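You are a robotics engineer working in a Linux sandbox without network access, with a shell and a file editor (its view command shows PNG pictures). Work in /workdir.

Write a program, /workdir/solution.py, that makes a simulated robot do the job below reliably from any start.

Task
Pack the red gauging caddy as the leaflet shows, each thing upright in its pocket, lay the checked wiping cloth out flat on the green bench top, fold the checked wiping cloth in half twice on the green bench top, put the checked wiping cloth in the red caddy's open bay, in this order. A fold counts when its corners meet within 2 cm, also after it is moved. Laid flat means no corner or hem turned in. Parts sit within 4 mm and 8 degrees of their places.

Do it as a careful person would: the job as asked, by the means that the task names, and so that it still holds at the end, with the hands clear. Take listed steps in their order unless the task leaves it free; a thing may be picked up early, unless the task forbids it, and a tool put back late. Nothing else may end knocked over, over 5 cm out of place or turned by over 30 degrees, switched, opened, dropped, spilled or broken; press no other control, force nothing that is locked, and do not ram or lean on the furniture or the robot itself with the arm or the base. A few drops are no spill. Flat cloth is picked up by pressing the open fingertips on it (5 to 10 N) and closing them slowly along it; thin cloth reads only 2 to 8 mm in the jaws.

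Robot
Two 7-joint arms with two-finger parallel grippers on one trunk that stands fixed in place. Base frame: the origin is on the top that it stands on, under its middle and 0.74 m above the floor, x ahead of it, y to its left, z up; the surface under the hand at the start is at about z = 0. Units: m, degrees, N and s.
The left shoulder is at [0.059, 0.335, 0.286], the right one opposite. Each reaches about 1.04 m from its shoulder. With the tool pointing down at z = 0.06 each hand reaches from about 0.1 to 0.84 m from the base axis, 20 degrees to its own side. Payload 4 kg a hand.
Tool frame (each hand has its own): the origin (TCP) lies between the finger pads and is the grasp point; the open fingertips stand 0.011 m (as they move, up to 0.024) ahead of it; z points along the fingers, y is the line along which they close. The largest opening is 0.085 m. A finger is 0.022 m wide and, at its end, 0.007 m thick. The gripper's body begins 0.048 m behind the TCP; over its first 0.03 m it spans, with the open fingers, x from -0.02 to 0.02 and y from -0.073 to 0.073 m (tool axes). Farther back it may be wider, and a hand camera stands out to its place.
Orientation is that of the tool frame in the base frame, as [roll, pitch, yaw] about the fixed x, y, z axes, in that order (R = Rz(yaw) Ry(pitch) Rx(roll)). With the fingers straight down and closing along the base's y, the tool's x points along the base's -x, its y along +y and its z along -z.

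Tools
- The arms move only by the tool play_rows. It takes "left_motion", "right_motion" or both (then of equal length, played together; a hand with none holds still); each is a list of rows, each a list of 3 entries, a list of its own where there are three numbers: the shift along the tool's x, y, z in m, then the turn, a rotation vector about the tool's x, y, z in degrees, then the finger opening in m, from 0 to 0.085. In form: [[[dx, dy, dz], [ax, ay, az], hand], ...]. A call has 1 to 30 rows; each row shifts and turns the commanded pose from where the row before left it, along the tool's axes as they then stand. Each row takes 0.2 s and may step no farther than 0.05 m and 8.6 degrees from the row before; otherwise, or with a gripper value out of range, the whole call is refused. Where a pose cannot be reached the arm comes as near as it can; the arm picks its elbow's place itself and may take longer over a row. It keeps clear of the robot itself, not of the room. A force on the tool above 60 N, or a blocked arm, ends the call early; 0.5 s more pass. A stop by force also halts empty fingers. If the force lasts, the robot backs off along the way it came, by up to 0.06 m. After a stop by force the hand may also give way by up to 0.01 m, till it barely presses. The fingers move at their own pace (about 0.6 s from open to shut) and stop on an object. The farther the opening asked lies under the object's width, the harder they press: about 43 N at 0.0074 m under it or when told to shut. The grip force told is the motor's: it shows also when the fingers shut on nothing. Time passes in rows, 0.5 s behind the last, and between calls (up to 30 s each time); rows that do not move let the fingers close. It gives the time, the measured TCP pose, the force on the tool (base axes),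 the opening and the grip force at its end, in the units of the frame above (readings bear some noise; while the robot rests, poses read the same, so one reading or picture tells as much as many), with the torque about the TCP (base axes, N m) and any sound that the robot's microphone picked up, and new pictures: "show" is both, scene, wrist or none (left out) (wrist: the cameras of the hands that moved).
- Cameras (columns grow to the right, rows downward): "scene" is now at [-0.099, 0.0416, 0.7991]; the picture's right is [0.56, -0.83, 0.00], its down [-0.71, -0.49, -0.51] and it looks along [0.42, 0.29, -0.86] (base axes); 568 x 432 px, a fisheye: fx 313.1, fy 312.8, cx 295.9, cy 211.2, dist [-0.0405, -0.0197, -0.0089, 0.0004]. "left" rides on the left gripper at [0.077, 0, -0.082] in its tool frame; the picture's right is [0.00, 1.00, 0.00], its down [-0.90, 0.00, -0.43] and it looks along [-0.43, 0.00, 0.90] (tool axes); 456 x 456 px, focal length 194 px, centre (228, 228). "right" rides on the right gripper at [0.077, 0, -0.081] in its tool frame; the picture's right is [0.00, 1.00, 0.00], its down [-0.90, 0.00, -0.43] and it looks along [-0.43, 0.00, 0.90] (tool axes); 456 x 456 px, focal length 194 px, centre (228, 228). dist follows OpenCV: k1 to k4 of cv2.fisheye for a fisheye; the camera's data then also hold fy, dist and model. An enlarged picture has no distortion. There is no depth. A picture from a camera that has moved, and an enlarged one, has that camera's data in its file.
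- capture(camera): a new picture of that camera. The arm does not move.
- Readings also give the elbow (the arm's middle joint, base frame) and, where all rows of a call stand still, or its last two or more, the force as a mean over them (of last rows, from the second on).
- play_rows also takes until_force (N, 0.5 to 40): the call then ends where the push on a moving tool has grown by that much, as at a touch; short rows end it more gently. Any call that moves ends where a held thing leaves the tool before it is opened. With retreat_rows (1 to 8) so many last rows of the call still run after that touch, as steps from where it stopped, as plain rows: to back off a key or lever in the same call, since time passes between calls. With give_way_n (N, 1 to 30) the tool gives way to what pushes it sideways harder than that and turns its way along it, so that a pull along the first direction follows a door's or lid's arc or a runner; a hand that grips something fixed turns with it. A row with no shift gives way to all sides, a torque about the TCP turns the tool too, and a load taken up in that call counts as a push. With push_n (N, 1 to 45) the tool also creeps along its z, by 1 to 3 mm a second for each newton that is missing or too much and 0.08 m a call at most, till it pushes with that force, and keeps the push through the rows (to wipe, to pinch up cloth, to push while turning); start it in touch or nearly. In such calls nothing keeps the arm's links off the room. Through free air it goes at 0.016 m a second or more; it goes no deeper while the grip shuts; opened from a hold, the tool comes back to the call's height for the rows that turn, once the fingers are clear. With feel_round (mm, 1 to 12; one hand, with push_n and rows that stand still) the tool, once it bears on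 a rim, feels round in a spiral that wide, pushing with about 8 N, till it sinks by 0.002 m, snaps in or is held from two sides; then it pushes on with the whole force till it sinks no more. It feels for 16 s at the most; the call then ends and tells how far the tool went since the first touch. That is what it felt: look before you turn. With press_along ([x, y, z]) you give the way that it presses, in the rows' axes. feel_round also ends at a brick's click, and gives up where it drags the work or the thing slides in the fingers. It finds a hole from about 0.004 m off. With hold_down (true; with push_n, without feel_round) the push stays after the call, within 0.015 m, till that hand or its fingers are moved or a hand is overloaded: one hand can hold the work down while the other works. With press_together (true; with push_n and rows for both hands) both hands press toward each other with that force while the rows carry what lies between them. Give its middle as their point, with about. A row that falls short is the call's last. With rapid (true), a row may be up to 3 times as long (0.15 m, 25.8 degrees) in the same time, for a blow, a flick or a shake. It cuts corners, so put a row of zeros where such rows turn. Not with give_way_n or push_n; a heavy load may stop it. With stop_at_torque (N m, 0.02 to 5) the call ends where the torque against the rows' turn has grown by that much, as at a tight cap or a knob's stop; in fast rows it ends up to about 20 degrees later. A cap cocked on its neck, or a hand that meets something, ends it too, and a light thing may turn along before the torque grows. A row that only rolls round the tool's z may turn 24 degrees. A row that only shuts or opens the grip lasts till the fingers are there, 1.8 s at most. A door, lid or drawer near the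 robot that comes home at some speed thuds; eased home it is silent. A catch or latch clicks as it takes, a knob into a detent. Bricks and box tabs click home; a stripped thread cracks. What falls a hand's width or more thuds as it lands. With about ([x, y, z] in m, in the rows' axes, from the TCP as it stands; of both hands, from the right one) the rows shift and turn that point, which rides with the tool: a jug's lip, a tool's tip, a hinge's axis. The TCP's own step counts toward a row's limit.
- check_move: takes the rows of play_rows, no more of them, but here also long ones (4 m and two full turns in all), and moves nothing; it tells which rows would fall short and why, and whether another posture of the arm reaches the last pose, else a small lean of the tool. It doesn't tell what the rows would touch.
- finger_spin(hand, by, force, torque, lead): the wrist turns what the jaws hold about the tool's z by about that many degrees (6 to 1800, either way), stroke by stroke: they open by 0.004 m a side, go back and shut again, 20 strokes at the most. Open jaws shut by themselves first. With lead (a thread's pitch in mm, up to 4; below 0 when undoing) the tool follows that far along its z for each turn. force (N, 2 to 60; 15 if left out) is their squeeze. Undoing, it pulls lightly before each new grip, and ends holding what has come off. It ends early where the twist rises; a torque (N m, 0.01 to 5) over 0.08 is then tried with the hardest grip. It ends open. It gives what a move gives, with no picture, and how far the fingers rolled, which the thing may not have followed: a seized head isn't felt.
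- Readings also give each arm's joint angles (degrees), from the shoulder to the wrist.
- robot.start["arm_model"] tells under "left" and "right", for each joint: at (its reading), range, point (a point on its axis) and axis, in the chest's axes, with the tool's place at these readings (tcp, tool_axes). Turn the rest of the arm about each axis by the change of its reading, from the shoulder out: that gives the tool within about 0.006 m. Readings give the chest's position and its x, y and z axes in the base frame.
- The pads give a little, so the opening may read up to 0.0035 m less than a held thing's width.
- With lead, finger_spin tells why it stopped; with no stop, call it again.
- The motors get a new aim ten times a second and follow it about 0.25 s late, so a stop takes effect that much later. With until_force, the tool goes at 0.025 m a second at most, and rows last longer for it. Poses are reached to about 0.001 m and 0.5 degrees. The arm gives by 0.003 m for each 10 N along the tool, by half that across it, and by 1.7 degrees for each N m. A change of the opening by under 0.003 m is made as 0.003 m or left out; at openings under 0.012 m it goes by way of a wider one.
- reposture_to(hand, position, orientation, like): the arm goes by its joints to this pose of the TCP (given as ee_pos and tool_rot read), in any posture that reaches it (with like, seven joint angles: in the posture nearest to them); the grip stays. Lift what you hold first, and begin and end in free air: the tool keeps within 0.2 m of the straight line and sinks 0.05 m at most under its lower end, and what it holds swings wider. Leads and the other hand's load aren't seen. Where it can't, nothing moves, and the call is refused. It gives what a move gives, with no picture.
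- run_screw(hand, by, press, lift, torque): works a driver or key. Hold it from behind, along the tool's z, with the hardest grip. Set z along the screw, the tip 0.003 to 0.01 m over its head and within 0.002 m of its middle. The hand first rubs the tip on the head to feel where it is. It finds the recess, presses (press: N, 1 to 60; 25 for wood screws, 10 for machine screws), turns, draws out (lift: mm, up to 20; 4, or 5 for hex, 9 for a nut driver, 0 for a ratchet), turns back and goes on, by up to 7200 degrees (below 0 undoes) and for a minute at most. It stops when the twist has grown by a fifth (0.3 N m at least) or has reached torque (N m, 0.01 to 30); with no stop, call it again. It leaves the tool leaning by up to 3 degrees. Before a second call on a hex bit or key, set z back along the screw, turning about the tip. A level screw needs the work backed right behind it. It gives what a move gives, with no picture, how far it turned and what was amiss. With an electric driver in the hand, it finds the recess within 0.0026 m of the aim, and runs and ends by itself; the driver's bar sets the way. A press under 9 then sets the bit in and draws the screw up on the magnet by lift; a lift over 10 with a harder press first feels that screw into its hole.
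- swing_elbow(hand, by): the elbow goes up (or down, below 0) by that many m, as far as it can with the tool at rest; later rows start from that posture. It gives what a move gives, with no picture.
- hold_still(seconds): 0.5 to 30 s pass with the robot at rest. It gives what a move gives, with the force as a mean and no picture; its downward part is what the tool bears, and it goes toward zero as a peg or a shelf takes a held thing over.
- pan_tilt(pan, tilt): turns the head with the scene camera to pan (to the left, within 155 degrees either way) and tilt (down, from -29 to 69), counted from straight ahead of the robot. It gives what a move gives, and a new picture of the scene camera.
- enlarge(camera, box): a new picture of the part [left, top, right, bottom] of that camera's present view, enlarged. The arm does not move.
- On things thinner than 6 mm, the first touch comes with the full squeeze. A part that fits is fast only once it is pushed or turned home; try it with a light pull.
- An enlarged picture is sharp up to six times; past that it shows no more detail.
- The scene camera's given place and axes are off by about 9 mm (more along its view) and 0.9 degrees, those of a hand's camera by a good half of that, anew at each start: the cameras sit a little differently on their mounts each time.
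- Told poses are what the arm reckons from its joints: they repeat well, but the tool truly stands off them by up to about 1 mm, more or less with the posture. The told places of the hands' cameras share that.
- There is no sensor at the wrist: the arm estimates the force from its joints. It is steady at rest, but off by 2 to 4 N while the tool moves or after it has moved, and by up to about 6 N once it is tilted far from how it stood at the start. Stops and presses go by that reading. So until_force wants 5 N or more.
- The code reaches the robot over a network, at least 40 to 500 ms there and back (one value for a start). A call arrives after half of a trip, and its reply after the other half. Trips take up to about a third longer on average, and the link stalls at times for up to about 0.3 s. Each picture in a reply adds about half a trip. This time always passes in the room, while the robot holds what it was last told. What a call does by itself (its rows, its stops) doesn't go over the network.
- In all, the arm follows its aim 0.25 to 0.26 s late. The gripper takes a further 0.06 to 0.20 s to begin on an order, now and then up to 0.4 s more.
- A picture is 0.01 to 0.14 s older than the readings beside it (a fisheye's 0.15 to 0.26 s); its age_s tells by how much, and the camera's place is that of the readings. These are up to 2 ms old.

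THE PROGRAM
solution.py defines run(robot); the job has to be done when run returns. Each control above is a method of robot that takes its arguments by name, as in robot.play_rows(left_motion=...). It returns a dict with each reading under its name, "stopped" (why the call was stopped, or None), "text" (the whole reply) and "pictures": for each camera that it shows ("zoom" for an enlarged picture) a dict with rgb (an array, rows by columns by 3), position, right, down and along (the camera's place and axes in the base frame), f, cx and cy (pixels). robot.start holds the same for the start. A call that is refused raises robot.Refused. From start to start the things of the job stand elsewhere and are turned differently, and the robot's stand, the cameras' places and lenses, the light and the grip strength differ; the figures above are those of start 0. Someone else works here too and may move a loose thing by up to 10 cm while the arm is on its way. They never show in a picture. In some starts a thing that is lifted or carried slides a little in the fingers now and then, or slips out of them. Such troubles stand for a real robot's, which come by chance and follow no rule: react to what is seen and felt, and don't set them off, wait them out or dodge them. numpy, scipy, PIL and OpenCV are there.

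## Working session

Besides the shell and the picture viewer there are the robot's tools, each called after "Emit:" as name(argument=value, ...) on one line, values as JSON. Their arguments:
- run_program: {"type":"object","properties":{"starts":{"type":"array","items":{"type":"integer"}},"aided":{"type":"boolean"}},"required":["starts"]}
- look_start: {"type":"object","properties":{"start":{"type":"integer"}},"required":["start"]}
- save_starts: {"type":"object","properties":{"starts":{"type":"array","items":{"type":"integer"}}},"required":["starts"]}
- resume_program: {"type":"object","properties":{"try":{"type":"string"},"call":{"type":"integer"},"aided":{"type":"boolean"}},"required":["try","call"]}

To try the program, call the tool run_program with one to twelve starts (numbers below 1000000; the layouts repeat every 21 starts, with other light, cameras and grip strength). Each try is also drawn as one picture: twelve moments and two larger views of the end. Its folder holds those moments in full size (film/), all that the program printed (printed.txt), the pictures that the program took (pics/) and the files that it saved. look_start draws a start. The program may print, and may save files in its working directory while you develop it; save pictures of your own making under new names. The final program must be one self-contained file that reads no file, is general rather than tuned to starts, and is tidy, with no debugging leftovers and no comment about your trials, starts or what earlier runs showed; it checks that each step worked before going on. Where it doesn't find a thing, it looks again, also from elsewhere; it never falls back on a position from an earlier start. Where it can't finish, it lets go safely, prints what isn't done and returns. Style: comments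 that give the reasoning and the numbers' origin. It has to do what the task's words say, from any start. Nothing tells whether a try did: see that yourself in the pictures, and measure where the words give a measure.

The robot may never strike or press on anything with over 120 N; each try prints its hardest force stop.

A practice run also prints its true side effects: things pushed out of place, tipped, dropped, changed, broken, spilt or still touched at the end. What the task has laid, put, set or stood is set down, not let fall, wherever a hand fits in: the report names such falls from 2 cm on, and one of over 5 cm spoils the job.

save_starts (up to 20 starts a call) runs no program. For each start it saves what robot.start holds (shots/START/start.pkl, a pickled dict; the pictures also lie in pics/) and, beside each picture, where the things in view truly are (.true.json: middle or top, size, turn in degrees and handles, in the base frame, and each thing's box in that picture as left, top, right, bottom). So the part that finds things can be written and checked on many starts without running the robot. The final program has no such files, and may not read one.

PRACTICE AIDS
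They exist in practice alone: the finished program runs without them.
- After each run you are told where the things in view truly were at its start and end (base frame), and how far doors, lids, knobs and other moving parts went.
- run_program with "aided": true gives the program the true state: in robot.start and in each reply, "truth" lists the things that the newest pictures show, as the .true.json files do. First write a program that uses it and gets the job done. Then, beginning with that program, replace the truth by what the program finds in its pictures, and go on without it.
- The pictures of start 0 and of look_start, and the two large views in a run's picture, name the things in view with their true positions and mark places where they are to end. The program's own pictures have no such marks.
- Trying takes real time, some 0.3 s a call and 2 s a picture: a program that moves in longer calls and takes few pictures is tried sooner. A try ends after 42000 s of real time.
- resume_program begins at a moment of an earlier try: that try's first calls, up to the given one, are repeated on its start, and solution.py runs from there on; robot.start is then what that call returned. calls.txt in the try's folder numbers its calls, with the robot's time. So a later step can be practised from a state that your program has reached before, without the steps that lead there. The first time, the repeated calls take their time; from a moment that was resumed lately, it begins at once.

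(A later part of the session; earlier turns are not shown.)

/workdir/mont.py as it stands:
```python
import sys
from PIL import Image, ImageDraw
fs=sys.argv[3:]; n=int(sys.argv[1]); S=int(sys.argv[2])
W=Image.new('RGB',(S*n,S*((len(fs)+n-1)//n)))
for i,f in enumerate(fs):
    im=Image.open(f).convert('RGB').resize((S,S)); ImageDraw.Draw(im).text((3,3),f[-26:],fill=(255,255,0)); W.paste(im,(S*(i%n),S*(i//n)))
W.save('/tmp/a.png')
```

```bash
cd /workdir; cat src/p4*.py src/p5*.py src/p9*.py
```

```text
# ---------------------------------------------------------------- seeing the cloth

# The cloth is a square with eight checks to a side. Of two opposite hems one runs
# along the outer edge of a blue stripe, whose middle lies STRIPE from it.
SIDE, CHECK, STRIPE = 0.316, 0.0395, 0.0065
CORNERS = np.array([[1, 1, 0], [-1, 1, 0], [-1, -1, 0], [1, -1, 0]])
# Its outline when flat, folded once and folded twice.
SHEET, STRIP, PACKET = (SIDE, SIDE), (SIDE, 0.163), (0.163, 0.163)


def mirrored(vectors, along):
    """Level vectors mirrored about a direction."""
    normal = left_of(along)
    return vectors - 2 * np.multiply.outer(vectors @ normal, normal)


def match_checks(view, guess, points, sides, face=1):
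    """Where a part of the cloth lies, by its checks, and how well they agree (up to 1).
    The points count from a corner or a hem's middle; face is -1 for the back."""
    wave = np.cos(2 * np.pi * (points[:, :2] + sides * STRIPE) / CHECK).sum(1)

    def score(place):
        warm = view.read(view.warm, place.world(points * [1, face, 1]))
        return -np.corrcoef(wave, warm)[0, 1] if warm.std() > 0 else 0.0

    # A wider search could lock on to the next check.
    shifts = np.arange(-0.012, 0.013, 0.006)
    starts = [guess.moved(change) for change in itertools.product(shifts, shifts, (-6, 0, 6))]
    return climb(score, max(starts, key=score), 0.003, 0.0003)


@dataclass
class Flap:
    """A corner that is turned in: where its tip lies and where it belongs, and at
    both places the directions of its longer and its shorter hem."""
    tip: np.ndarray
    hems: np.ndarray
    home: np.ndarray
    home_hems: np.ndarray
    outward: np.ndarray  # square to its crease
    large: bool          # whether it takes in most of a hem and is too wide to wipe open

    @property
    def reach(self):
        return length(self.home - self.tip)


class ClothView(TopView):
    """A view of the cloth from above. Its outline is traced only where it borders
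    on the bench top: the floor and the leaflet are too like it in colour."""

    def __init__(self, picture, centre, room, half=0.3, cell=0.001):
        super().__init__(picture, centre, half, cell, height=0.003)
        self.bench_top = room.bench
        box = block(CADDY_SIZE) + 0.003 * np.sign(block(CADDY_SIZE))
        hidden = self.silhouette(room.caddy.world(box)) | self.grown(self.silhouette(room.leaflet.world(LEAFLET)), 0.02)
        for side in (-1, 1):
            finger = block((0.03, 0.036, 0.05)) + [0, side * 0.056, -0.035] - CAMERA_AT
            hidden |= self.silhouette(self.eye + finger @ picture.carrier.T)
        # Where a bright picture clips the bench's green, its red is still under the cloth's.
        # So it is on the thin rims of the blue checks, whose blue clips first.
        red, green, blue = np.moveaxis(cv2.GaussianBlur(self.rgb, (0, 0), 1.0), -1, 0)
        lit = self.seen & (self.warm < 0.15) & (self.light > -1.3)
        self.top = lit & np.where(green > 249, red < 248, (self.green > 0.065) & (blue < 250))
        self.top &= (green <= 249) | self.opened(self.top, 0.006)
        plain = lit & ~self.top & ~hidden
        plain &= self.grid @ room.bench.v < room.bench.edge - 0.003
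        self.blue = -self.warm
        self.mask = np.zeros_like(plain)
        # The cloth is the patch with stripes, which make its blueness vary.
        for blob in self.blobs(self.opened(self.closed(plain, 0.003), 0.008), 0.004):
            inside = cv2.fillPoly(np.zeros(plain.shape, np.uint8), [blob.astype(np.int32)], 1) > 0
            if self.blue[inside].std() > 0.04:
                self.mask = ndimage.binary_fill_holes(self.closed(plain & self.grown(inside, 0.008), 0.014))
                break
        self.area = self.mask.sum() * cell ** 2
        self.outline = flat(self.grid[self.mask & self.grown(self.top & ~self.mask, 2 * cell)])
        self.middle = flat(self.grid[self.mask].mean(0)) if self.area else None

    def bench_edge(self):
        """Where the green ends toward the free edge, in this view, or None."""
        bench, steps = self.bench_top, np.arange(-0.03, 0.03, self.cell)
        middle = self.grid.mean((0, 1)) @ bench.u
        lines = np.array([bench.at(middle + u, bench.edge) + np.outer(steps, bench.v)
                          for u in np.arange(-0.2, 0.2, 0.005)])
        green = self.read(self.top, lines)
        clean = (self.read(self.seen, lines).min(1) > 0.5) & (green[:, :8].min(1) > 0.5) & (green[:, -8:].max(1) < 0.5)
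        return bench.edge + steps[0] + np.median(green[clean].sum(1) - 0.5) * self.cell if clean.sum() > 10 else None

    def beyond(self, place, size):
        """How far each point of the outline lies outside a rectangle."""
        return (abs(place.local(self.outline))[:, :2] - np.array(size) / 2).max(1)

    def rectangle(self, size, yaws):
        """The rectangle that holds the whole outline and has most of it on its sides."""
        def score(place):
            out = self.beyond(place, size)
            return np.mean(1 / (1 + (out / 0.003) ** 2) - np.clip(out - 0.003, 0, 0.03) * 100)

        starts = []
        for yaw in yaws:
            local = (self.outline @ yawed(yaw))[:, :2]
            ends = np.array([local.min(0) + np.array(size) / 2, local.max(0) - np.array(size) / 2])
            starts += [Place(yawed(yaw) @ [x, y, 0], yaw) for x in ends[:, 0] for y in ends[:, 1]]
        return climb(score, max(starts, key=score), 0.004, 0.0005)[0]

    def sheet(self):
        """Where the cloth would lie if it were flat. Wrinkles draw it together, so
        the square is centred on it where it nearly spans the square."""
        place = self.rectangle(SHEET, self.bench_top.yaw + np.arange(-25, 65, 3))
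        low, high = np.percentile(place.local(self.outline), (0.3, 99.7), axis=0)
        return Place(place.world(np.where(high - low > SIDE - 0.04, (low + high) / 2, 0)), place.yaw)

    def shortfalls(self, place, size):
        """How far the cloth stays from each corner of a rectangle, less what the
        corner juts over the bench's edge."""
        cloth, corners = flat(self.grid[self.mask]), place.world(CORNERS * [*size, 0] / 2)
        jutting = np.maximum(corners @ self.bench_top.v - self.bench_top.edge + 0.003, 0)
        return np.array([np.linalg.norm(cloth - corner, axis=1).min() for corner in corners]) - jutting

    def folded(self, size, yaw):
        """Where the folded cloth lies, at about that yaw."""
        return self.rectangle(size, yaw + np.arange(-15, 16, 3))

    def fills(self, place, size, jut=0.012):
        """Whether the cloth has this rectangle's shape: it reaches the corners to within
        the 0.02 that a fold allows, and juts out by no more than that."""
        return self.shortfalls(place, size).max() < 0.022 and np.percentile(self.beyond(place, size), 98) < jut

    def is_wavy(self, strip):
        """Whether a wave crosses the strip's far end. It puts the checks there out
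        of step with those in the middle; the slack of a good fold makes 0.004."""
        def checks(middle):
            points = patch((middle - CHECK * 0.49, middle + CHECK * 0.49), (-0.06, 0.04), 0.005, 40)
            blue = self.read(self.blue, strip.world(points))
            return np.mean((blue - blue.mean()) * np.exp(2j * np.pi * points[:, 0] / CHECK)) / blue.std()

        return abs(checks(0.135) / checks(0) - np.exp(-2j * np.pi * 0.004 / CHECK)) > 0.7

    def turned_in(self, sheet, side):
        """The sheet's outward direction nearest to `side`, and three points on the
        cloth's edge there, each with what the cloth lacks of its full width."""
        outward = towards(sheet.yaw + 90 * round((bearing(side) - sheet.yaw) / 90))
        out, along, _ = Place(sheet.at, bearing(outward)).local(self.grid[self.mask]).T
        edges = {station: out[abs(along - station) < 0.012].max(initial=0) for station in (-0.11, 0, 0.11)}
        return outward, [(sheet.at + left_of(outward) * station + outward * edge, SIDE - edge + out.min())
                         for station, edge in edges.items()]

    def blue_sides(self, sheet):
        """For the sheet's x and y, 1 if the hem on the plus side is the blue one, else -1."""
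        local, sides = sheet.local(self.outline), []
        depths = 0.002 + np.arange(20) * CHECK / 20
        for axis in np.eye(3)[:2]:
            on_hem = abs(local @ axis) > SIDE / 2 - 0.015
            inward = -np.outer(np.sign(local[on_hem] @ axis), depths)
            blue = self.read(self.blue, sheet.world(local[on_hem, None] + inward[..., None] * axis))
            sides.append(1 if (blue * np.sin(2 * np.pi * inward / CHECK)).sum() < 0 else -1)
        return np.array(sides)

    def flaps(self, sheet):
        """The corners that are turned in. Each lies mirrored about the crease that
        cuts it off the sheet's square, and its own checks then tell exactly where."""
        sides, found = self.blue_sides(sheet), []
        ends = flat(cv2.approxPolyDP(hull(self.outline[:, :2] * 1000), 6, True)[:, 0]) / 1000
        edges = np.linspace(ends, np.roll(ends, 1, 0), 12)[1:-1]
        for corner in CORNERS[self.shortfalls(sheet, SHEET) > 0.022]:
            home = sheet.world(corner * SIDE / 2)
            crease = edges[:, np.linalg.norm(edges - home, axis=2).min(0).argmin()]
            on, along = crease[0], unit(crease[-1] - crease[0])
            outward = left_of(along) * np.sign((home - on) @ left_of(along))
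            hems = np.array(sorted(np.diag(-corner)[:2], key=lambda hem: abs(yawed(sheet.yaw) @ hem @ outward)))
            depth = (home - on) @ outward
            large = depth > max(0.075, 0.75 * SIDE * abs(yawed(sheet.yaw) @ hems[0] @ outward))
            # A small flap bulges, which keeps its tip 0.012 nearer to the crease.
            tip = Place(home - outward * (2 * depth - 0.012 * (not large)) + UP * 0.006,
                        bearing(mirrored(towards(sheet.yaw), along)))
            points = patch((0.004, 0.1), (0.004, 0.1), 0, 24) * -corner
            points = points[(Place(home, sheet.yaw).world(points) - on) @ outward > 0.015]
            if len(points) > 60:
                better, agreement = match_checks(self, tip, points, sides, -1)
                tip = better if agreement > 0.5 else tip
            found.append(Flap(flat(tip.at), (hems * [1, -1, 1]) @ yawed(tip.yaw).T,
                              home, hems @ yawed(sheet.yaw).T, outward, large))
        return sorted(found, key=lambda flap: (not flap.large, -flap.reach))


# ---------------------------------------------------------------- laying the cloth flat

def fingers_at(point, rot, opening=0.0):
    """The TCP that puts the fingertips at a point, their lower edge at its height.
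    They are 0.022 wide."""
    return point - rot[:, 2] * fingertip(opening) + UP * 0.011 * abs(rot[2, 0])


def heading_across(point, line, wish=180):
    """The left hand's heading with the jaws closing along a line; of the two,
    the one whose last joint stands nearer to `wish`."""
    return min((bearing(line) - 90, bearing(line) + 90), key=lambda h: abs(wrist_turn("left", point, h) - wish))


ONE_RIDGE = (0.0012, 0.0045)  # what the jaws read on one pinched-up layer


class Spreader(Worker):
    """Finds the cloth and lays it flat, with the left hand: the right one reaches
    only the cloth's nearest hem."""

    turned = None  # the large flap that was laid back last

    def spot_at(self, beyond, inside, height=0.0):
        """A point that far beyond the caddy and that far inside the bench's free edge."""
        bench = self.room.bench
        return bench.at(self.room.caddy.at @ bench.u + CADDY_SIZE[0] / 2 + beyond, bench.edge - inside, height)

    def look_down(self, centre, turn=0):
        """A view from 0.4 above. The picture's short way lies along the bench, and
        its free part's middle is 0.043 beside the camera's aim."""
        rig, heading = self.rig, self.room.bench.yaw + 195 + turn
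        turn = wrist_turn("left", centre, heading)
        self.travel("left", *self.viewpoint("left", centre + towards(heading) * 0.043, 0.4, turn), OPEN)
        return ClothView(rig.look_closely("left", rig.look("left"), centre + rings((0.24, 0))), centre, self.room)

    def see_cloth(self, centre):
        """A view with the cloth in its middle. Where it is not near the expected
        place, the hand turns, and then searches the bench's free side."""
        places = [centre, centre] + [self.spot_at(beyond, 0.2) for beyond in (0.2, 0.4, -0.45)]
        for centre, turn in zip(places, (0, -40, 0, 0, 0)):
            view = self.look_down(centre, turn)
            if view.area and length(view.middle - centre) > 0.05:
                view = self.look_down(view.middle)
            if len(view.outline) > 200:
                self.room.bench.note_edge(view.bench_edge())
                return view
        raise GiveUp("the cloth was not found")

    def land(self, hand, point, rot, opening):
        """Set the open fingertips down on the cloth until they bear with 5 N."""
        if not self.travel(hand, fingers_at(flat(point) + UP * 0.05, rot, opening), rot, opening):
            raise GiveUp("the cloth is out of the %s hand's reach" % hand)
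        self.rig.move(hand, [(fingers_at(flat(point) + UP * 0.009, rot, opening), rot, None)])
        self.rig.move(hand, [(fingers_at(flat(point) - UP * 0.006, rot, opening), rot, None)], until_force=5.0)

    def pinch(self, hand, point, rot, opening):
        """Press the fingertips on the cloth and shut them slowly; gives what they read."""
        self.land(hand, point, rot, opening)
        self.rig.jaws(hand, [opening, *np.arange(opening, 0.011, -0.009), 0], push_n=6,
                      press_along=(rot.T @ -UP).tolist())
        return self.rig.width(hand)

    def unpinch(self, hand):
        """Cloth clings to jaws that open by less than 0.035."""
        self.rig.jaws(hand, [0.04] * 3)
        self.rig.move(hand, [(self.rig.pose(hand)[0] + UP * 0.05, None, None)], step=0.015)

    def slide(self, point, line, legs, opening=OPEN):
        """Press both fingertips on the cloth, along a line, and take it through
        legs of a place and a turn. It clings to the pads more than to the bench."""
        heading = heading_across(point, line, 180 - legs[-1][1] / 2)
        self.land("left", point, attitude(heading), opening)
        height = self.rig.pose("left")[0][2]
        self.rig.move("left", [(flat(place) + UP * height, attitude(heading + turn), None) for place, turn in legs],
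                      step=0.01, turn=5, push_n=7)
        self.rig.rise("left", height + 0.055)

    def smooth(self, point, outward, opening, lean=0.0, first=0.012):
        """One fingertip pins the cloth while the other wipes outward as the jaws open;
        a lean puts the load on the first. The hand turns round if its camera needs room."""
        rig = self.rig
        heading = heading_across(point, outward, wrist_turn("left", point, heading_and_lean(rig.pose("left")[1])[0]))
        rots = np.array([attitude(heading + turn, -outward * lean) for turn in (0, 180)])
        gaps = self.room.clearance([point + outward * opening / 2 + UP * 0.02] * 2, rots, hand_balls(opening), floor=0.0)
        rot = rots[np.minimum(gaps, 0.008).argmax()]
        self.land("left", point + outward * first / 2, rot, first)
        level = rig.pose("left")[0][2] - fingertip(first)
        way = [(flat(point) + outward * width / 2 + UP * (level + fingertip(width)), rot, width)
               for width in np.linspace(first, opening, 9)[1:]]
        rig.move("left", way + way[-1:], push_n=5)
        rig.rise("left", way[-1][0][2] + 0.04)

    def turn_back(self, flap, attempt):
        """Pinch a large flap up by its tip and lay it back where it belongs. So near
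        the tip, with one finger just off its long hem, the layer under it stays."""
        rig = self.rig
        along, across, opening = ((0.012, 0.014, 0.032), (0.012, 0.012, 0.03), (0.014, 0.016, 0.036))[attempt % 3]
        (long, short), (home_long, home_short) = flap.hems, flap.home_hems
        point = flap.tip + long * along + short * across
        turn = wrap(bearing(home_long) - bearing(long))
        heading = heading_across(point, short, 180 - turn / 2)
        self.pinch("left", point, attitude(heading), opening)
        rig.move("left", [(point + UP * 0.06 + unit(flap.home - flap.tip) * 0.012 + long * 0.005, None, None)], step=0.02)
        if not ONE_RIDGE[0] < rig.width("left") < ONE_RIDGE[1]:
            rig.move("left", [(point + UP * 0.03, None, None)], step=0.02)
            return self.unpinch("left")
        # A low arc, with the long hem a little slack, that ends 0.03 too far across
        # it: a taut or upright hem would stay turned in as a narrow strip.
        goal = flap.home + home_long * (along + 0.006) + home_short * (across + opening / 2 - 0.03)
        # The camera ends on the leaflet's side, and the hand leans away from it if need be.
        leans = np.outer(np.arange(0, 16, 3), towards(heading + turn))
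        gaps = self.room.clearance([goal + UP * 0.032] * len(leans), np.array([attitude(heading + turn, lean) for lean in leans]),
                                   hand_balls(0.04), floor=0.0)
        lean, way = leans[np.minimum(gaps, 0.004).argmax()], []
        for share in np.linspace(0.2, 1, 9):
            gone = (1 - np.cos(np.pi * share)) / 2
            height = 0.325 * length(flap.home - point) * abs(np.sin(np.pi * share)) ** 0.8 + 0.002 + 0.006 * gone
            rot = attitude(heading + turn * share, lean * gone)
            way.append((fingers_at(point + (goal - point) * gone + UP * height, rot), rot, None))
        rig.move("left", way, step=0.02)
        self.unpinch("left")
        self.smooth(goal + home_short * 0.04, -home_short, 0.07)

    def brush_out(self, flap, attempt):
        """Brush a small flap open with the shut fingers, which pass just over the flat
        cloth, from on the flap; or else lower, and from behind its tip."""
        outward = flap.outward
        start, height = flap.tip - outward * 0.015, 0.0055
        if attempt == 0:
            start, height = flap.tip + unit(flap.hems.sum(0)) * 0.02 + outward * max(0, flap.reach / 2 - 0.065), 0.008
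        rot = attitude(heading_across(start, outward))
        begin, end = (fingers_at(point + UP * height, rot) for point in (start, flap.tip + outward * (flap.reach + 0.012)))
        self.travel("left", begin + UP * 0.04, rot, 0.0)
        self.rig.move("left", [(begin, rot, None)])
        self.rig.move("left", [(end, rot, None), (end + UP * 0.04, rot, None)], step=0.015)

    def plough(self, outward, edge):
        """Wipe open a hem that is turned in, from its narrow end on. The strip is about
        as wide as what the cloth lacks, and the fingers come down just inside it."""
        for point, lack in sorted(edge, key=lambda station: station[1]):
            self.smooth(point - outward * (max(lack, 0.02) + 0.02), outward, OPEN, lean=2.5)

    def spread(self):
        """Open the turned-in corners, the largest first, at a spot with room all round.
        A large one drags the cloth by some 0.06 as it opens, so it starts farther off."""
        centre, yaw, pinched, brushed = self.spot_at(0.234, 0.19), self.room.bench.yaw + 22, 0, 0
        for attempt in range(14):
            view = self.see_cloth(centre)
            sheet = view.sheet()
            flaps, centre = view.flaps(sheet), sheet.at
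            large = any(flap.large for flap in flaps)
            outward, edge = view.turned_in(sheet, -self.turned.home_hems[1]) if self.turned else (None, [])
            # In its middle a flat cloth lacks up to 0.009, as it is not quite square.
            hem_in = any(lack > 0.013 for _, lack in edge[1:2])
            if not flaps and not hem_in:
                break
            spot = self.spot_at(0.234, 0.19) if large else self.spot_at(0.224, 0.23)
            # The fingers press along the diagonal without flaps.
            line = left_of(unit(flaps[0].home - sheet.at)) if flaps else outward
            if large and (attempt == 0 or length(sheet.at - spot) > 0.02 or abs(yaw - sheet.yaw) > 6):
                # The cloth lags in a turn. It ends with the crease's pointed end ahead,
                # which lays that corner low; a curled one would keep the hem turned in.
                turn = yaw - sheet.yaw + np.clip(0.4 * (yaw - sheet.yaw), -6, 6)
                ahead = yawed(yaw - sheet.yaw) @ flaps[0].home_hems[0]
                self.slide(sheet.at, line, [(spot - ahead * 0.04, turn), (spot, turn)])
                centre = spot
            elif length(sheet.at - spot) > 0.04:
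                self.slide(sheet.at, line, [(spot, 0)])
                centre = spot
            elif large:
                self.turn_back(flaps[0], pinched)
                pinched, self.turned = pinched + 1, flaps[0]
            elif hem_in:
                self.plough(outward, edge)
            else:
                self.brush_out(flaps[0], brushed)
                brushed += 1
        else:
            raise GiveUp("the cloth does not lie flat")
        if pinched:
            # The crease has left wrinkles at its pointed end; a short tow draws them out.
            pointed = self.turned.home + self.turned.home_hems[0] * SIDE
            corner = min(sheet.world(CORNERS * SIDE / 2), key=lambda corner: length(corner - pointed))
            outward = unit(corner - sheet.at)
            self.slide(corner - outward * 0.056, left_of(outward), [(corner - outward * 0.031, 0)], 0.04)
            view = self.see_cloth(sheet.at)
        return view


# ---------------------------------------------------------------- the job

class Job(Packer, Folder):
    """The task's steps in their order; each is checked before the next begins."""

    def __init__(self, rig):
        super().__init__(rig)
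        self.to_do = ["pack the caddy", "lay the cloth flat", "fold the cloth twice", "put the cloth in the bay"]

    def do(self):
        self.get_bearings()
        self.pack()
        self.to_do.pop(0)
        self.park("right")
        view = self.spread()
        self.to_do.pop(0)
        view, yaw = self.fold_again(*self.fold_once(view))
        self.to_do.pop(0)
        self.stow(view, yaw)
        if not self.is_stowed():
            raise GiveUp("the folded cloth does not lie flat in the bay")
        self.to_do.pop(0)

    def finish(self):
        """Set down whatever a hand still holds, and take both hands away."""
        rig = self.rig
        if self.held:
            thing, grip = self.held
            self.set_down(thing, grip, grip.on(thing))
        pinching = [hand for hand in HANDS if rig.asked[hand] == 0 and rig.width(hand) > 0.001]
        for hand in pinching:
            point = rig.pose(hand)[0]
            rig.move(hand, [(flat(point) + UP * min(point[2], 0.045), None, None)], step=0.02, until_force=6.0)
        for hand in pinching:
            self.unpinch(hand)
        if self.room and self.room.caddy:
            for hand in HANDS:
                self.park(hand)


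def run(robot):
    job = Job(Rig(robot))
    for part in (job.do, job.finish):
        try:
            part()
        except Exception as trouble:  # whatever it is, the hands must still let go
            print("Stopped: %s." % trouble)
    print("Not done: %s." % "; ".join(job.to_do) if job.to_do else "The job is done.")
```

```bash
cd /workdir; cat dev.py devc.py x7.py e26.py; ls runs/061_start193 | head -60; cat sm.sh
```

```text
# ======== development hooks (never in the final file)
import json, time, os, functools, traceback
np.set_printoptions(precision=1, suppress=True, linewidth=220)
LOG = open('log.txt', 'w'); DAT = open('data.jsonl', 'w'); T0 = time.time(); DEV = {'truth': {}, 'n': 0, 'depth': 0}
BM = np.array([[1, 1, 0], [-1, 1, 0], [0, 0, 2 ** .5]]) / 2 ** .5
def log(*a): print('%5.1f' % DEV.get('t', 0), *a, file=LOG, flush=True)
def mm(x): return ','.join('%.1f' % (k * 1000) for k in x)
def show(x):
    if isinstance(x, Thing): return '<%s %s>' % (x.kind.name, mm(x.place.at))
    if isinstance(x, Kind): return x.name
    if isinstance(x, Place): return '(%s y%.1f)' % (mm(x.at), x.yaw)
    if isinstance(x, Grip): return 'G(%s tip%.0f sl%.0f tilt%d %d>%d m%.1f)' % (x.hand, x.tip * 1000, x.slack * 1000, x.tilt, x.taking, x.putting, x.merit * 1000)
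    if isinstance(x, np.ndarray): return mm(x) if x.ndim == 1 and len(x) < 7 else '[..]'
    if isinstance(x, (tuple, list)): return '[' + ' '.join(show(k) for k in x[:6]) + ']'
    if isinstance(x, (float, np.floating)): return '%.4g' % x
    if isinstance(x, (bool, np.bool_, int, str, np.integer)) or x is None: return str(x)
    return '_'
def trace(owner, *names):
    for name in names:
        def wrapf(f, name=name):
            @functools.wraps(f)
            def g(*a, **k):
                before = ' '.join(s for s in map(show, a) if s != '_'); r = f(*a, **k); log(name, before, '->', show(r)); return r
            return g
        if owner is None: globals()[name] = wrapf(globals()[name])
        else: setattr(owner, name, wrapf(getattr(owner, name)))
def ticket(n, tag):
    for i in range(100):
        try: os.mkdir('/tmp/ticket_%s_%d' % (tag, i)); return i % n
        except FileExistsError: pass
class Spy:
    def __init__(s, robot): s.r = robot; s.start = robot.start; s.Refused = robot.Refused; s.last = robot.start; s.seen(robot.start)
    def seen(s, r):
        used = set()
        for t in r.get('truth') or []:
            if 'centre' in t and 'cloth' not in t['name']:
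                old = DEV['truth'].setdefault(t['name'], []); c = np.array(t['centre'])
                if len(old) < (2 if 'bottle' in t['name'] else 1) and all(length(o['centre'] - c) > .03 for o in old): old.append(t); continue
                if 'bottle' in t['name']:
                    allb = [x for x in r['truth'] if x['name'] == t['name']]
                    if len(allb) == 2: DEV['truth'][t['name']] = allb
                    if t['tilt'] > 5 and DEV.get('bt') != mm(c): DEV['bt'] = mm(c); log('   TRUE bottle tilt', t['tilt'], mm(c))
                    continue
                o = old[0]; d = length(o['centre'] - c)
                if d > .0025 or abs(o['tilt'] - t['tilt']) > 2:
                    if t['foot_top_z'][0] < .004 or t['tilt'] > 3 or t['name'] in ('gauging caddy', 'leaflet'): log('   TRUE', t['name'], mm(o['centre']), '>', mm(c), 'tilt', t['tilt'], 'yaw', t['yaw'], 'foot', t['foot_top_z'][0])
                    old[0] = t
            elif 'cloth' in t['name']: DEV['cloth'] = t
    def __getattr__(s, name):
        def call(**k):
            r = getattr(s.r, name)(**k); DEV['n'] += 1
            if name == 'check_move':
                bad = [x for key, x in r.items() if 'short' in key]
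                if bad: log('   check', str(bad)[:110])
                return r
            if 't' in r: DEV['t'] = r['t']
            if 'left_ee_pos' in r: s.last = r
            s.seen(r)
            if name == 'play_rows' and (r['stopped'] or 'feel_round' in k or 'until_force' in k and DEV.get('verbose')):
                h = 'left' if 'left_motion' in k else 'right'
                log('   #%d' % DEV['n'], h, 'feel' if 'feel_round' in k else '', mm(r[h + '_ee_pos']), 'w %.1f' % (r[h + '_grip_width'] * 1000), 'F', np.array(r[h + '_ft_force']), str(r['stopped'])[:70])
            for cam, p in (r.get('pictures') or {}).items():
                c = k.get('camera', cam); f = 'p%03d_%s%s.png' % (DEV['n'], c, 'Z' if cam == 'zoom' else '')
                cv2.imwrite(f, p['rgb'][:, :, ::-1])
                print(json.dumps(dict(file=f, camera=c, t=DEV.get('t'), tag=DEV.get('tag'), mount=DEV['rig'].mount[c].tolist() if 'rig' in DEV else None, rot=s.last.get(c + '_tool_rot'), pos=s.last.get(c + '_ee_pos'), width=s.last.get(c + '_grip_width'), truth=r.get('truth'),
                                      cam={a: np.array(x).tolist() for a, x in p.items() if a != 'rgb'}), default=lambda x: np.array(x).tolist()), file=DAT, flush=True)
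            return r
        return call
_move = Rig.move
def move(self, hand, way, *a, **k):
    r = _move(self, hand, way, *a, **k); e = self.pose(hand)[0] - way[-1][0]
    if not r and length(e) > .008 and 'push_n' not in k: log('   SHORT', hand, mm(e), self.last[hand + '_joint angles'])
    return r
Rig.move = move
def truth_err(thing):
    T = DEV['truth'].get(thing.kind.name, [])
    return min((flat(thing.place.at - t['centre']) for t in T), key=length)[:2] if T else []
# ---- cloth hooks
def C(): return np.array(DEV['cloth']['own_corners']) if 'cloth' in DEV else np.zeros((4, 3))
def uvz(p): return ','.join('%.0f' % (k * 1000) for k in np.asarray(p) @ BM.T)
def cl(tag):
    c = C(); t = DEV.get('cloth', {}); D = np.linalg.norm(c[:, None] - c[None], axis=2) * 1000
    if D.max() < 90: s = 'SPREAD %.0f (01 %.0f 02 %.0f 03 %.0f 12 %.0f 13 %.0f 23 %.0f)' % (D.max(), D[0, 1], D[0, 2], D[0, 3], D[1, 2], D[1, 3], D[2, 3])
    elif max(D[0, 3], D[1, 2]) < 90:
        e = unit(flat(c[0] + c[3] - c[1] - c[2])); d = left_of(e); s = 'PAIRS 2-1 %.0f,%.0f 3-0 %.0f,%.0f len %.0f' % (*(np.array([e, d]) @ (c[2] - c[1]) * 1000), *(np.array([e, d]) @ (c[3] - c[0]) * 1000), length(c[0] + c[3] - c[1] - c[2]) * 500)
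    else: s = ''
    log('  CL', tag, s, ' '.join(uvz(p) for p in c), 'open', t.get('lies_open'), 'top', t.get('top_z'))
def after(owner, name, post, pre=None):
    f = getattr(owner, name)
    @functools.wraps(f)
    def g(*a, **k):
        if pre: pre(*a, **k)
        r = f(*a, **k); post(r, *a, **k); return r
    setattr(owner, name, g)
def tagged(owner, *names):
    for name in names: after(owner, name, lambda *a, **k: None, lambda *a, name=name, **k: (DEV.__setitem__('tag', name), log('==', name)))
tagged(Spreader, 'spread'); tagged(Folder, 'fold_once', 'fold_again', 'stow', 'place_strip')
after(Spreader, 'see_cloth', lambda v, s, c: (log('see #%d' % DEV['n'], 'area %.2f' % (v.area / SIDE ** 2), 'mid', uvz(v.middle), 'edge %.1f' % (s.room.bench.edge * 1000), 'byaw %.1f' % s.room.bench.yaw,
      'edge err %.1f' % (((s.room.bench.at(v.middle @ s.room.bench.u, s.room.bench.edge) @ BM.T)[1] - .289) * 1000)), cl('seen')))
def rect_log(p, v, size, yaws):
    if size != SHEET: log('  rect', uvz(p.at), 'yaw %.1f' % (p.yaw - 45), 'true in rect', ' '.join('%.0f,%.0f' % tuple(q[:2] * 1000) for q in p.local(C())))
after(ClothView, 'rectangle', rect_log)
after(ClothView, 'sheet', lambda p, v: log('  sheet', uvz(p.at), 'yaw %.1f' % (p.yaw - 45), 'true in sheet', ' '.join('%.0f,%.0f' % tuple(q[:2] * 1000) for q in p.local(C()))))
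after(ClothView, 'fills', lambda r, v, p, size, *a: log('  fills', r, mm(v.shortfalls(p, size)), 'beyond %.1f' % (np.percentile(v.beyond(p, size), 98) * 1000)))
after(ClothView, 'flaps', lambda r, v, p: log('  flaps', ['reach %.0f err %s' % (f.reach * 1000, mm(min((flat(f.tip - c) for c in C()), key=length)[:2])) for f in r]))
after(Spreader, 'pinch', lambda r, s, h, p, rot, w: log('  pinch', h, uvz(p), 'w %.1f' % (r * 1000)))
after(Spreader, 'slide', lambda r, s, p, line, legs, *a: log('  slide', uvz(p), [(uvz(q), round(float(t))) for q, t in legs]))
after(Spreader, 'turn_back', lambda *a: cl('turned')); after(Spreader, 'brush_out', lambda *a: cl('brushed'))
def hem_log(r, s, hand, sheet, sides, rot):
    if r is None: return log('  hem', hand, 'FAILED')
    r = [r]
    c = DEV['c0']; a, b = sorted(c, key=lambda q: q @ towards(sheet.yaw) * (1 if hand == 'left' else -1))[2:]
    log('  hem', hand, 'sides', sides, 'pinch - true middle', mm(((r[0] - (a + b) / 2) @ yawed(sheet.yaw))[:2]), 'hem len %.0f' % (length(a - b) * 1000), np.round(s.rig.last[hand + '_joint angles']))
after(Folder, 'pinch_hem', hem_log, lambda *a: DEV.__setitem__('c0', C()))
after(Folder, 'grip_overhang', lambda r, s, p, *a: (log('  overhang', uvz(p), 'w %.1f' % (s.rig.width('left') * 1000), r is not None, 'F', np.array(s.rig.last['left_ft_force']) @ BM.T, 'tip', uvz(s.rig.pose('left')[0] + s.rig.pose('left')[1][:, 2] * .024)), cl('gripped')))
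after(Folder, 'is_stowed', lambda r, s: (log('stowed', r), cl('END')))
_play = Rig.play
def play(self, rows, **k):
    w = DEV.get('worker'); ends = {}
    if w and DEV.get('tag') in ('spread', 'fold_once', 'fold_again', 'stow', 'place_strip'):
        for hand, rs in rows.items():
            p, R = self.pose(hand); worst = (1, None)
            for sh, tu, op in rs:
                p = p + R @ sh; R = R @ Rotation.from_rotvec(tu, degrees=True).as_matrix(); b = hand_balls(op); m = p + b[:, :3] @ R.T
                room = w.room; gaps = {'leaflet': room.leaflet_gap(m)}
                if DEV['tag'] != 'stow': gaps['caddy'] = box_gap(m, room.caddy, CADDY_SIZE[0] / 2, CADDY_SIZE[1] / 2, CADDY_SIZE[2])
                for t in room.things: gaps[t.kind.name] = t.gap(m)
                for n, g in gaps.items():
                    if (g - b[:, 3]).min() < worst[0]: worst = ((g - b[:, 3]).min(), n)
            ends[hand] = p
            if worst[0] < .01: log('   NEAR', hand, worst[1], '%.0f' % (worst[0] * 1000))
    r = _play(self, rows, **k)
    if len(rows) == 2:
        cl('both')
        for hand in rows:
            e = self.pose(hand)[0] - ends[hand]
            if length(e) > .003: log('   SHORT2', hand, mm(e), np.round(self.last[hand + '_joint angles']), r)
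    return r
Rig.play = play
def spy(points):
    rig = DEV['rig']
    if 'wide' not in DEV: DEV['wide'] = rig.look('scene')
    rig.look_closely('scene', DEV['wide'], points)
trace(None, 'calibrate', 'locate_caddy'); trace(Packer, 'plan', 'take', 'put_in', 'is_seated')
_c = Packer.confirm
def confirm(self, thing, grip):
    e = truth_err(thing); r = _c(self, thing, grip); log('confirm', r, 'err before', mm(e), 'after', mm(truth_err(thing))); return r
Packer.confirm = confirm
_s = Worker.survey
def survey(self, **k):
    _s(self, **k); log('survey', [(t.kind.name[-6:], mm(truth_err(t))) for t in self.room.things if not t.packed], 'missing', [k.name for k in self.missing()], show(self.room.leaflet))
Worker.survey = survey
_p = Packer.put_in
def put_in(self, grip, step):
    log('  held w %.1f' % (self.rig.width(grip.hand) * 1000), 'aim', mm(grip.pose(self.seat(step), grip.putting)[0])); return _p(self, grip, step)
Packer.put_in = put_in
after(Rig, 'untwist', lambda r, s, h, p, rot: log('   untwist', h, DEV['q'], '>', np.round(s.last[h + '_joint angles']), s.is_at(h, p, .01)), lambda s, h, *a: DEV.__setitem__('q', np.round(s.last[h + '_joint angles'])))
# ---- recovery hooks
def true_of(thing):
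    T = [t for t in DEV.get('now', []) if t['name'] == thing.kind.name]
    c = thing.place.world(thing.kind.laid(UP * thing.kind.upright.height / 2))
    if not T: return 'no truth'
    t = min(T, key=lambda t: length(c - t['centre'])); return 'err %s tilt %s yaw %s' % (mm(c - t['centre']), t['tilt'], t['yaw'])
def name_of(k): return k.name + ('/F%d' % FALLEN[k.upright].index(k) if k.fallen else '')
_seen = Spy.seen
def seen(s, r):
    if r.get('truth'): DEV['now'] = r['truth']
    _seen(s, r)
Spy.seen = seen
def strays_log(r, s, view, kind):
    if view.cell < .0007: log('   strays #%d' % DEV['n'], ' | '.join('%s %.3f y%.0f' % (name_of(t.kind)[-6:], sh, wrap(t.place.yaw)) for sh, t in sorted(r, key=lambda x: -x[0])[:4]))
after(Worker, 'strays', strays_log)
after(Worker, 'examine', lambda r, s, kind, p: log('examine', kind.name, mm(p), r, *((name_of(s.room.things[-1].kind), show(s.room.things[-1].place), true_of(s.room.things[-1])) if r else ())))
after(Packer, 'set_down', lambda r, s, thing, grip, goal: log('set_down', mm(goal[0]), 'heading %.0f lean %.0f' % (heading_and_lean(goal[1])[0], length(heading_and_lean(goal[1])[1])), np.round(s.rig.last[grip.hand + '_joint angles'])))
trace(Packer, 'relocate', 'nudge'); after(Packer, 'make_way', lambda *a: None, lambda s, t, f: log('make_way', name_of(t.kind), show(t.place)))
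def pinch_pictures(r, s, hand, p, rot, w):
    if DEV.get('tag') in ('fold_once', 'place_strip'):
        s.rig.look_closely(hand, s.rig.look(hand), flat(p) + rings((0.11, 0))); cl('pinched %s #%d tip %s' % (hand, DEV['n'], uvz(s.rig.pose(hand)[0] + s.rig.pose(hand)[1][:, 2] * .024)))
after(Spreader, 'pinch', pinch_pictures)
def drops(todo, seed):
    rng = np.random.default_rng(seed); _take = Packer.take
    def take(self, thing, grip):
        r = _take(self, thing, grip); mode = todo.pop(thing.kind, None) if r else None
        if mode is None: return r
        rig, hand = self.rig, grip.hand; point, rot = rig.pose(hand); balls = np.vstack([grip.loaded_balls(thing), hand_balls(OPEN)])
        for _ in range(300):
            way = rng.uniform(0, 360) if mode == 'any' else thing.place.yaw + 180 * rng.integers(2) + 90 * (mode == 'side')
            turned = tilted(towards(way) * (72 if mode == 'side' else 58)) @ rot; at = point + flat(rng.normal(0, .04, 3))
            low = at - UP * ((at + balls[:, :3] @ turned.T)[:, 2] - balls[:, 3]).min() + UP * .015
            W = [(at + UP * .04, rot, None), (at + UP * .04, turned, None), (low, turned, None)]
            if (self.room.clearance([w[0] for w in W], np.array([w[1] for w in W]), balls, but=thing).min() > .012 and 40 < wrist_turn(hand, at, heading_and_lean(turned)[0]) < 320
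                    and length(heading_and_lean(turned)[1]) < 80 and all(in_reach(hand, w[0], w[1]) for w in W) and rig.can_follow(hand, W)):
                rig.move(hand, W); rig.jaws(hand, [OPEN] * 4); rig.move(hand, [(low + UP * .12, turned, None), (at + UP * .06, rot, 0.0)]); rig.jaws(hand, [0.0] * 2)
                log('DROPPED', thing.kind.name, mode, 'top toward %.0f' % wrap(way + 0), mm(low)); return True
        log('NO DROP'); return r
    Packer.take = take
after(ClothView, 'is_wavy', lambda r, v, s: log('  wavy', r))
def run(robot):
    rig = DEV['rig'] = Rig(Spy(robot)); w = DEV['worker'] = Job(rig)
    for part in (w.do, w.finish):
        try: part()
        except GiveUp as e: log('GIVEUP', e)
        except Exception: log(traceback.format_exc())
    log('TODO', w.to_do, 'real', time.time() - T0)
def run(robot):
    rig, w = resumed(robot); yaw = 55
    try:
        view = w.see_cloth(at(.77, .075)); snap(view, 'before')
        view, yaw = w.hang_and_lay(*w.pinch_hems(view, yaw)); snap(view, 'rehung')
        view = w.iron(view, yaw); view.fills(view.folded(STRIP, yaw), STRIP, .0105)
        view, yaw = w.fold_again(view, yaw); snap(view, 'F2'); w.stow(view, yaw); w.is_stowed()
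    except Exception: log(traceback.format_exc())
calls.txt
data.jsonl
film
film.png
log.txt
p002_left.png
p003_leftZ.png
p010_left.png
p011_leftZ.png
p017_left.png
p018_leftZ.png
p024_right.png
p025_rightZ.png
p026_rightZ.png
p027_rightZ.png
p028_rightZ.png
p036_left.png
p037_leftZ.png
p044_left.png
p045_leftZ.png
p054_left.png
p055_leftZ.png
pics
printed.txt
solution.py
strip.png
#!/bin/bash
# sm.sh batch : one summary line per try
for r in runs/$1_*; do f=$r/log.txt; [ -f $f ] || continue
echo "$(basename $r | sed 's/.*start//') $(grep -m1 VAR $f | sed -E 's/.*VAR //; s/.left.: 0.0125, .right.: //') | pl $(grep -c ploughed $f) | w $(sed -n '/== fold_once/,$p' $f | grep -E ' pinch (left|right)' | awk '{printf "%s%s ",substr($3,1,1),$6}')| M1 $(sed -n '/== fold_once/,$p' $f | grep 'CL seen PAIRS' | head -1 | awk '{print $6,$8}') | $(grep 'SPREAD' $f | grep -E 'seen|END' | awk '{printf "%s ",$5}')| $(grep -E 'GIVEUP|Error|stowed' $f | cut -c7-80 | tr '\n' ' ')"; done
```

```bash
cd /workdir; python mont.py 3 450 runs/061_start193/p003_leftZ.png runs/061_start193/p018_leftZ.png runs/061_start193/p028_rightZ.png runs/061_start193/p037_leftZ.png runs/061_start193/p045_leftZ.png runs/061_start193/p055_leftZ.png; cat runs/061_start193/log.txt | cut -c1-190
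```

```text
451.6 see #3 area 0.53 mid 768,76,0 edge 289.2 byaw 45.0 edge err 0.2
451.6   CL seen PAIRS 2-1 12,-39 3-0 -11,11 len 304 939,44,1 626,-8,1 648,-44,7 926,52,5 open 0.54 top 0.029
451.6 == place_strip
451.6   rect 770,76,0 yaw 12.2 true in rect 159,-68 -158,-53 -145,-92 147,-57
458.5    #6 left  490.5,598.1,13.0 w 85.3 F [ 0.2 -0.4  2.9] stopped in row 1 (left hand): the force on the tool changed by as much
461.9   slide 770,76,0 [('799,20,0', -2)]
465.4 see #11 area 0.52 mid 798,22,0 edge 289.2 byaw 45.0 edge err 0.2
465.4   CL seen PAIRS 2-1 12,-40 3-0 -11,10 len 305 969,-14,1 654,-57,1 674,-94,7 956,-7,5 open 0.53 top 0.029
465.4   rect 800,23,0 yaw 10.4 true in rect 159,-67 -158,-52 -146,-92 148,-58
473.8    #15 left  563.4,741.6,26.6 w 37.5 F [ 1.2 -0.6  1.8] stopped in row 1 (left hand): the force on the tool changed by as much
480.6   pinch left 929,127,0 w 4.1
480.6   CL pinched left #18 tip 932,127,5 PAIRS 2-1 15,-40 3-0 -14,11 len 302 974,2,1 661,-59,1 687,-93,7 957,9,4 open 0.53 top 0.031
480.6   hem left sides None pinch - true middle -7.8,141.7 hem len 15 [-36.  52.   2.  82.   8.  28. -25.]
491.9    #22 right  397.6,501.5,26.5 w 38.1 F [-1.1 -0.8  2.5] stopped in row 1 (right hand): the force on the tool changed by as muc
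494.3   pinch right 651,76,0 w 1.9
494.3   CL pinched right #28 tip 652,76,9 PAIRS 2-1 14,-40 3-0 -13,12 len 304 969,-1,1 653,-44,1 675,-80,7 954,8,5 open 0.51 top 0.028
494.3   hem right sides None pinch - true middle 5.2,153.6 hem len 43 [ 73.  77.   8.  36.   8.  29. -25.]
499.7   CL both PAIRS 2-1 11,-21 3-0 1,-25 len 310 955,-9,16 645,-66,31 660,-86,1 960,-34,25 open 0.12 top 0.169
499.7    SHORT2 right -1.4,0.1,-3.2 [ 60.  58.  -0.  53.   8.  26. -11.] None
505.2   CL both PAIRS 2-1 10,-41 3-0 4,10 len 311 948,23,1 636,-21,1 654,-59,7 950,33,24 open 0.53 top 0.032
505.2    NEAR right caddy 10
506.8   CL both PAIRS 2-1 11,-41 3-0 5,7 len 311 948,23,1 636,-21,1 655,-58,7 951,30,23 open 0.55 top 0.023
511.2   CL both PAIRS 2-1 11,-41 3-0 5,7 len 311 948,23,1 636,-21,1 655,-58,7 951,30,23 open 0.55 top 0.023
515.5   CL both PAIRS 2-1 10,-41 3-0 5,8 len 312 948,22,1 636,-21,1 654,-59,7 951,30,23 open 0.55 top 0.023
524.7 see #37 area 0.54 mid 781,59,0 edge 289.2 byaw 45.0 edge err 0.2
524.7   CL seen PAIRS 2-1 10,-41 3-0 5,8 len 312 948,22,1 636,-21,1 654,-59,7 951,30,23 open 0.55 top 0.023
524.7   rect 786,58,0 yaw 13.2 true in rect 150,-72 -164,-42 -155,-83 155,-64
524.7   wavy False
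524.7   rect 786,58,0 yaw 13.2 true in rect 150,-72 -164,-42 -155,-83 155,-64
524.7   fills False 1.9,0.3,0.7,11.2 beyond 13.9
524.7 == fold_again
524.7   rect 786,58,0 yaw 13.2 true in rect 150,-72 -164,-42 -155,-83 155,-64
531.7    #40 left  515.3,595.9,12.9 w 85.3 F [1.1 1.1 0.5] stopped in row 1 (left hand): the force on the tool changed by as much
538.0   slide 786,58,0 [('760,99,0', 77), ('735,149,0', 77)]
540.5 see #45 area 0.51 mid 733,135,0 edge 289.2 byaw 45.0 edge err 0.2
540.5   CL seen PAIRS 2-1 10,-39 3-0 5,8 len 309 809,296,1 781,-16,1 820,-6,7 801,301,23 open 0.55 top 0.023
540.5   rect 731,147,0 yaw 87.2 true in rect 152,-70 -160,-57 -148,-97 157,-62
551.7   overhang 766,290,2 w 2.4 True F [-1.8  0.2  4.1] tip 766,290,3
551.7   CL gripped PAIRS 2-1 11,-39 3-0 1,6 len 307 810,296,1 781,-16,1 820,-6,7 803,297,25 open 0.55 top 0.025
568.4 see #55 area 0.28 mid 733,67,0 edge 289.2 byaw 45.0 edge err 0.2
568.4   CL seen SPREAD 41 (01 29 02 22 03 23 12 41 13 18 23 25) 801,-1,11 780,-18,1 820,-10,4 798,-21,1 open 0.29 top 0.021
568.4   rect 728,67,0 yaw 86.0 true in rect -62,-78 -80,-58 -70,-98 -83,-76
568.4   fills False 2.0,0.7,6.1,4.0 beyond 15.1
568.4 Traceback (most recent call last):
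  File "solution.py", line 2702, in run
    view, yaw = w.fold_again(view, yaw); snap(view, 'F2'); w.stow(view, yaw); w.is_stowed()
                ~~~~~~~~~~~~^^^^^^^^^^^
  File "solution.py", line 2577, in g
    r = f(*a, **k); post(r, *a, **k); return r
  File "solution.py", line 2383, in fold_again
    raise GiveUp("the cloth's second fold is not neat")
<run_path>.GiveUp: the cloth's second fold is not neat
```

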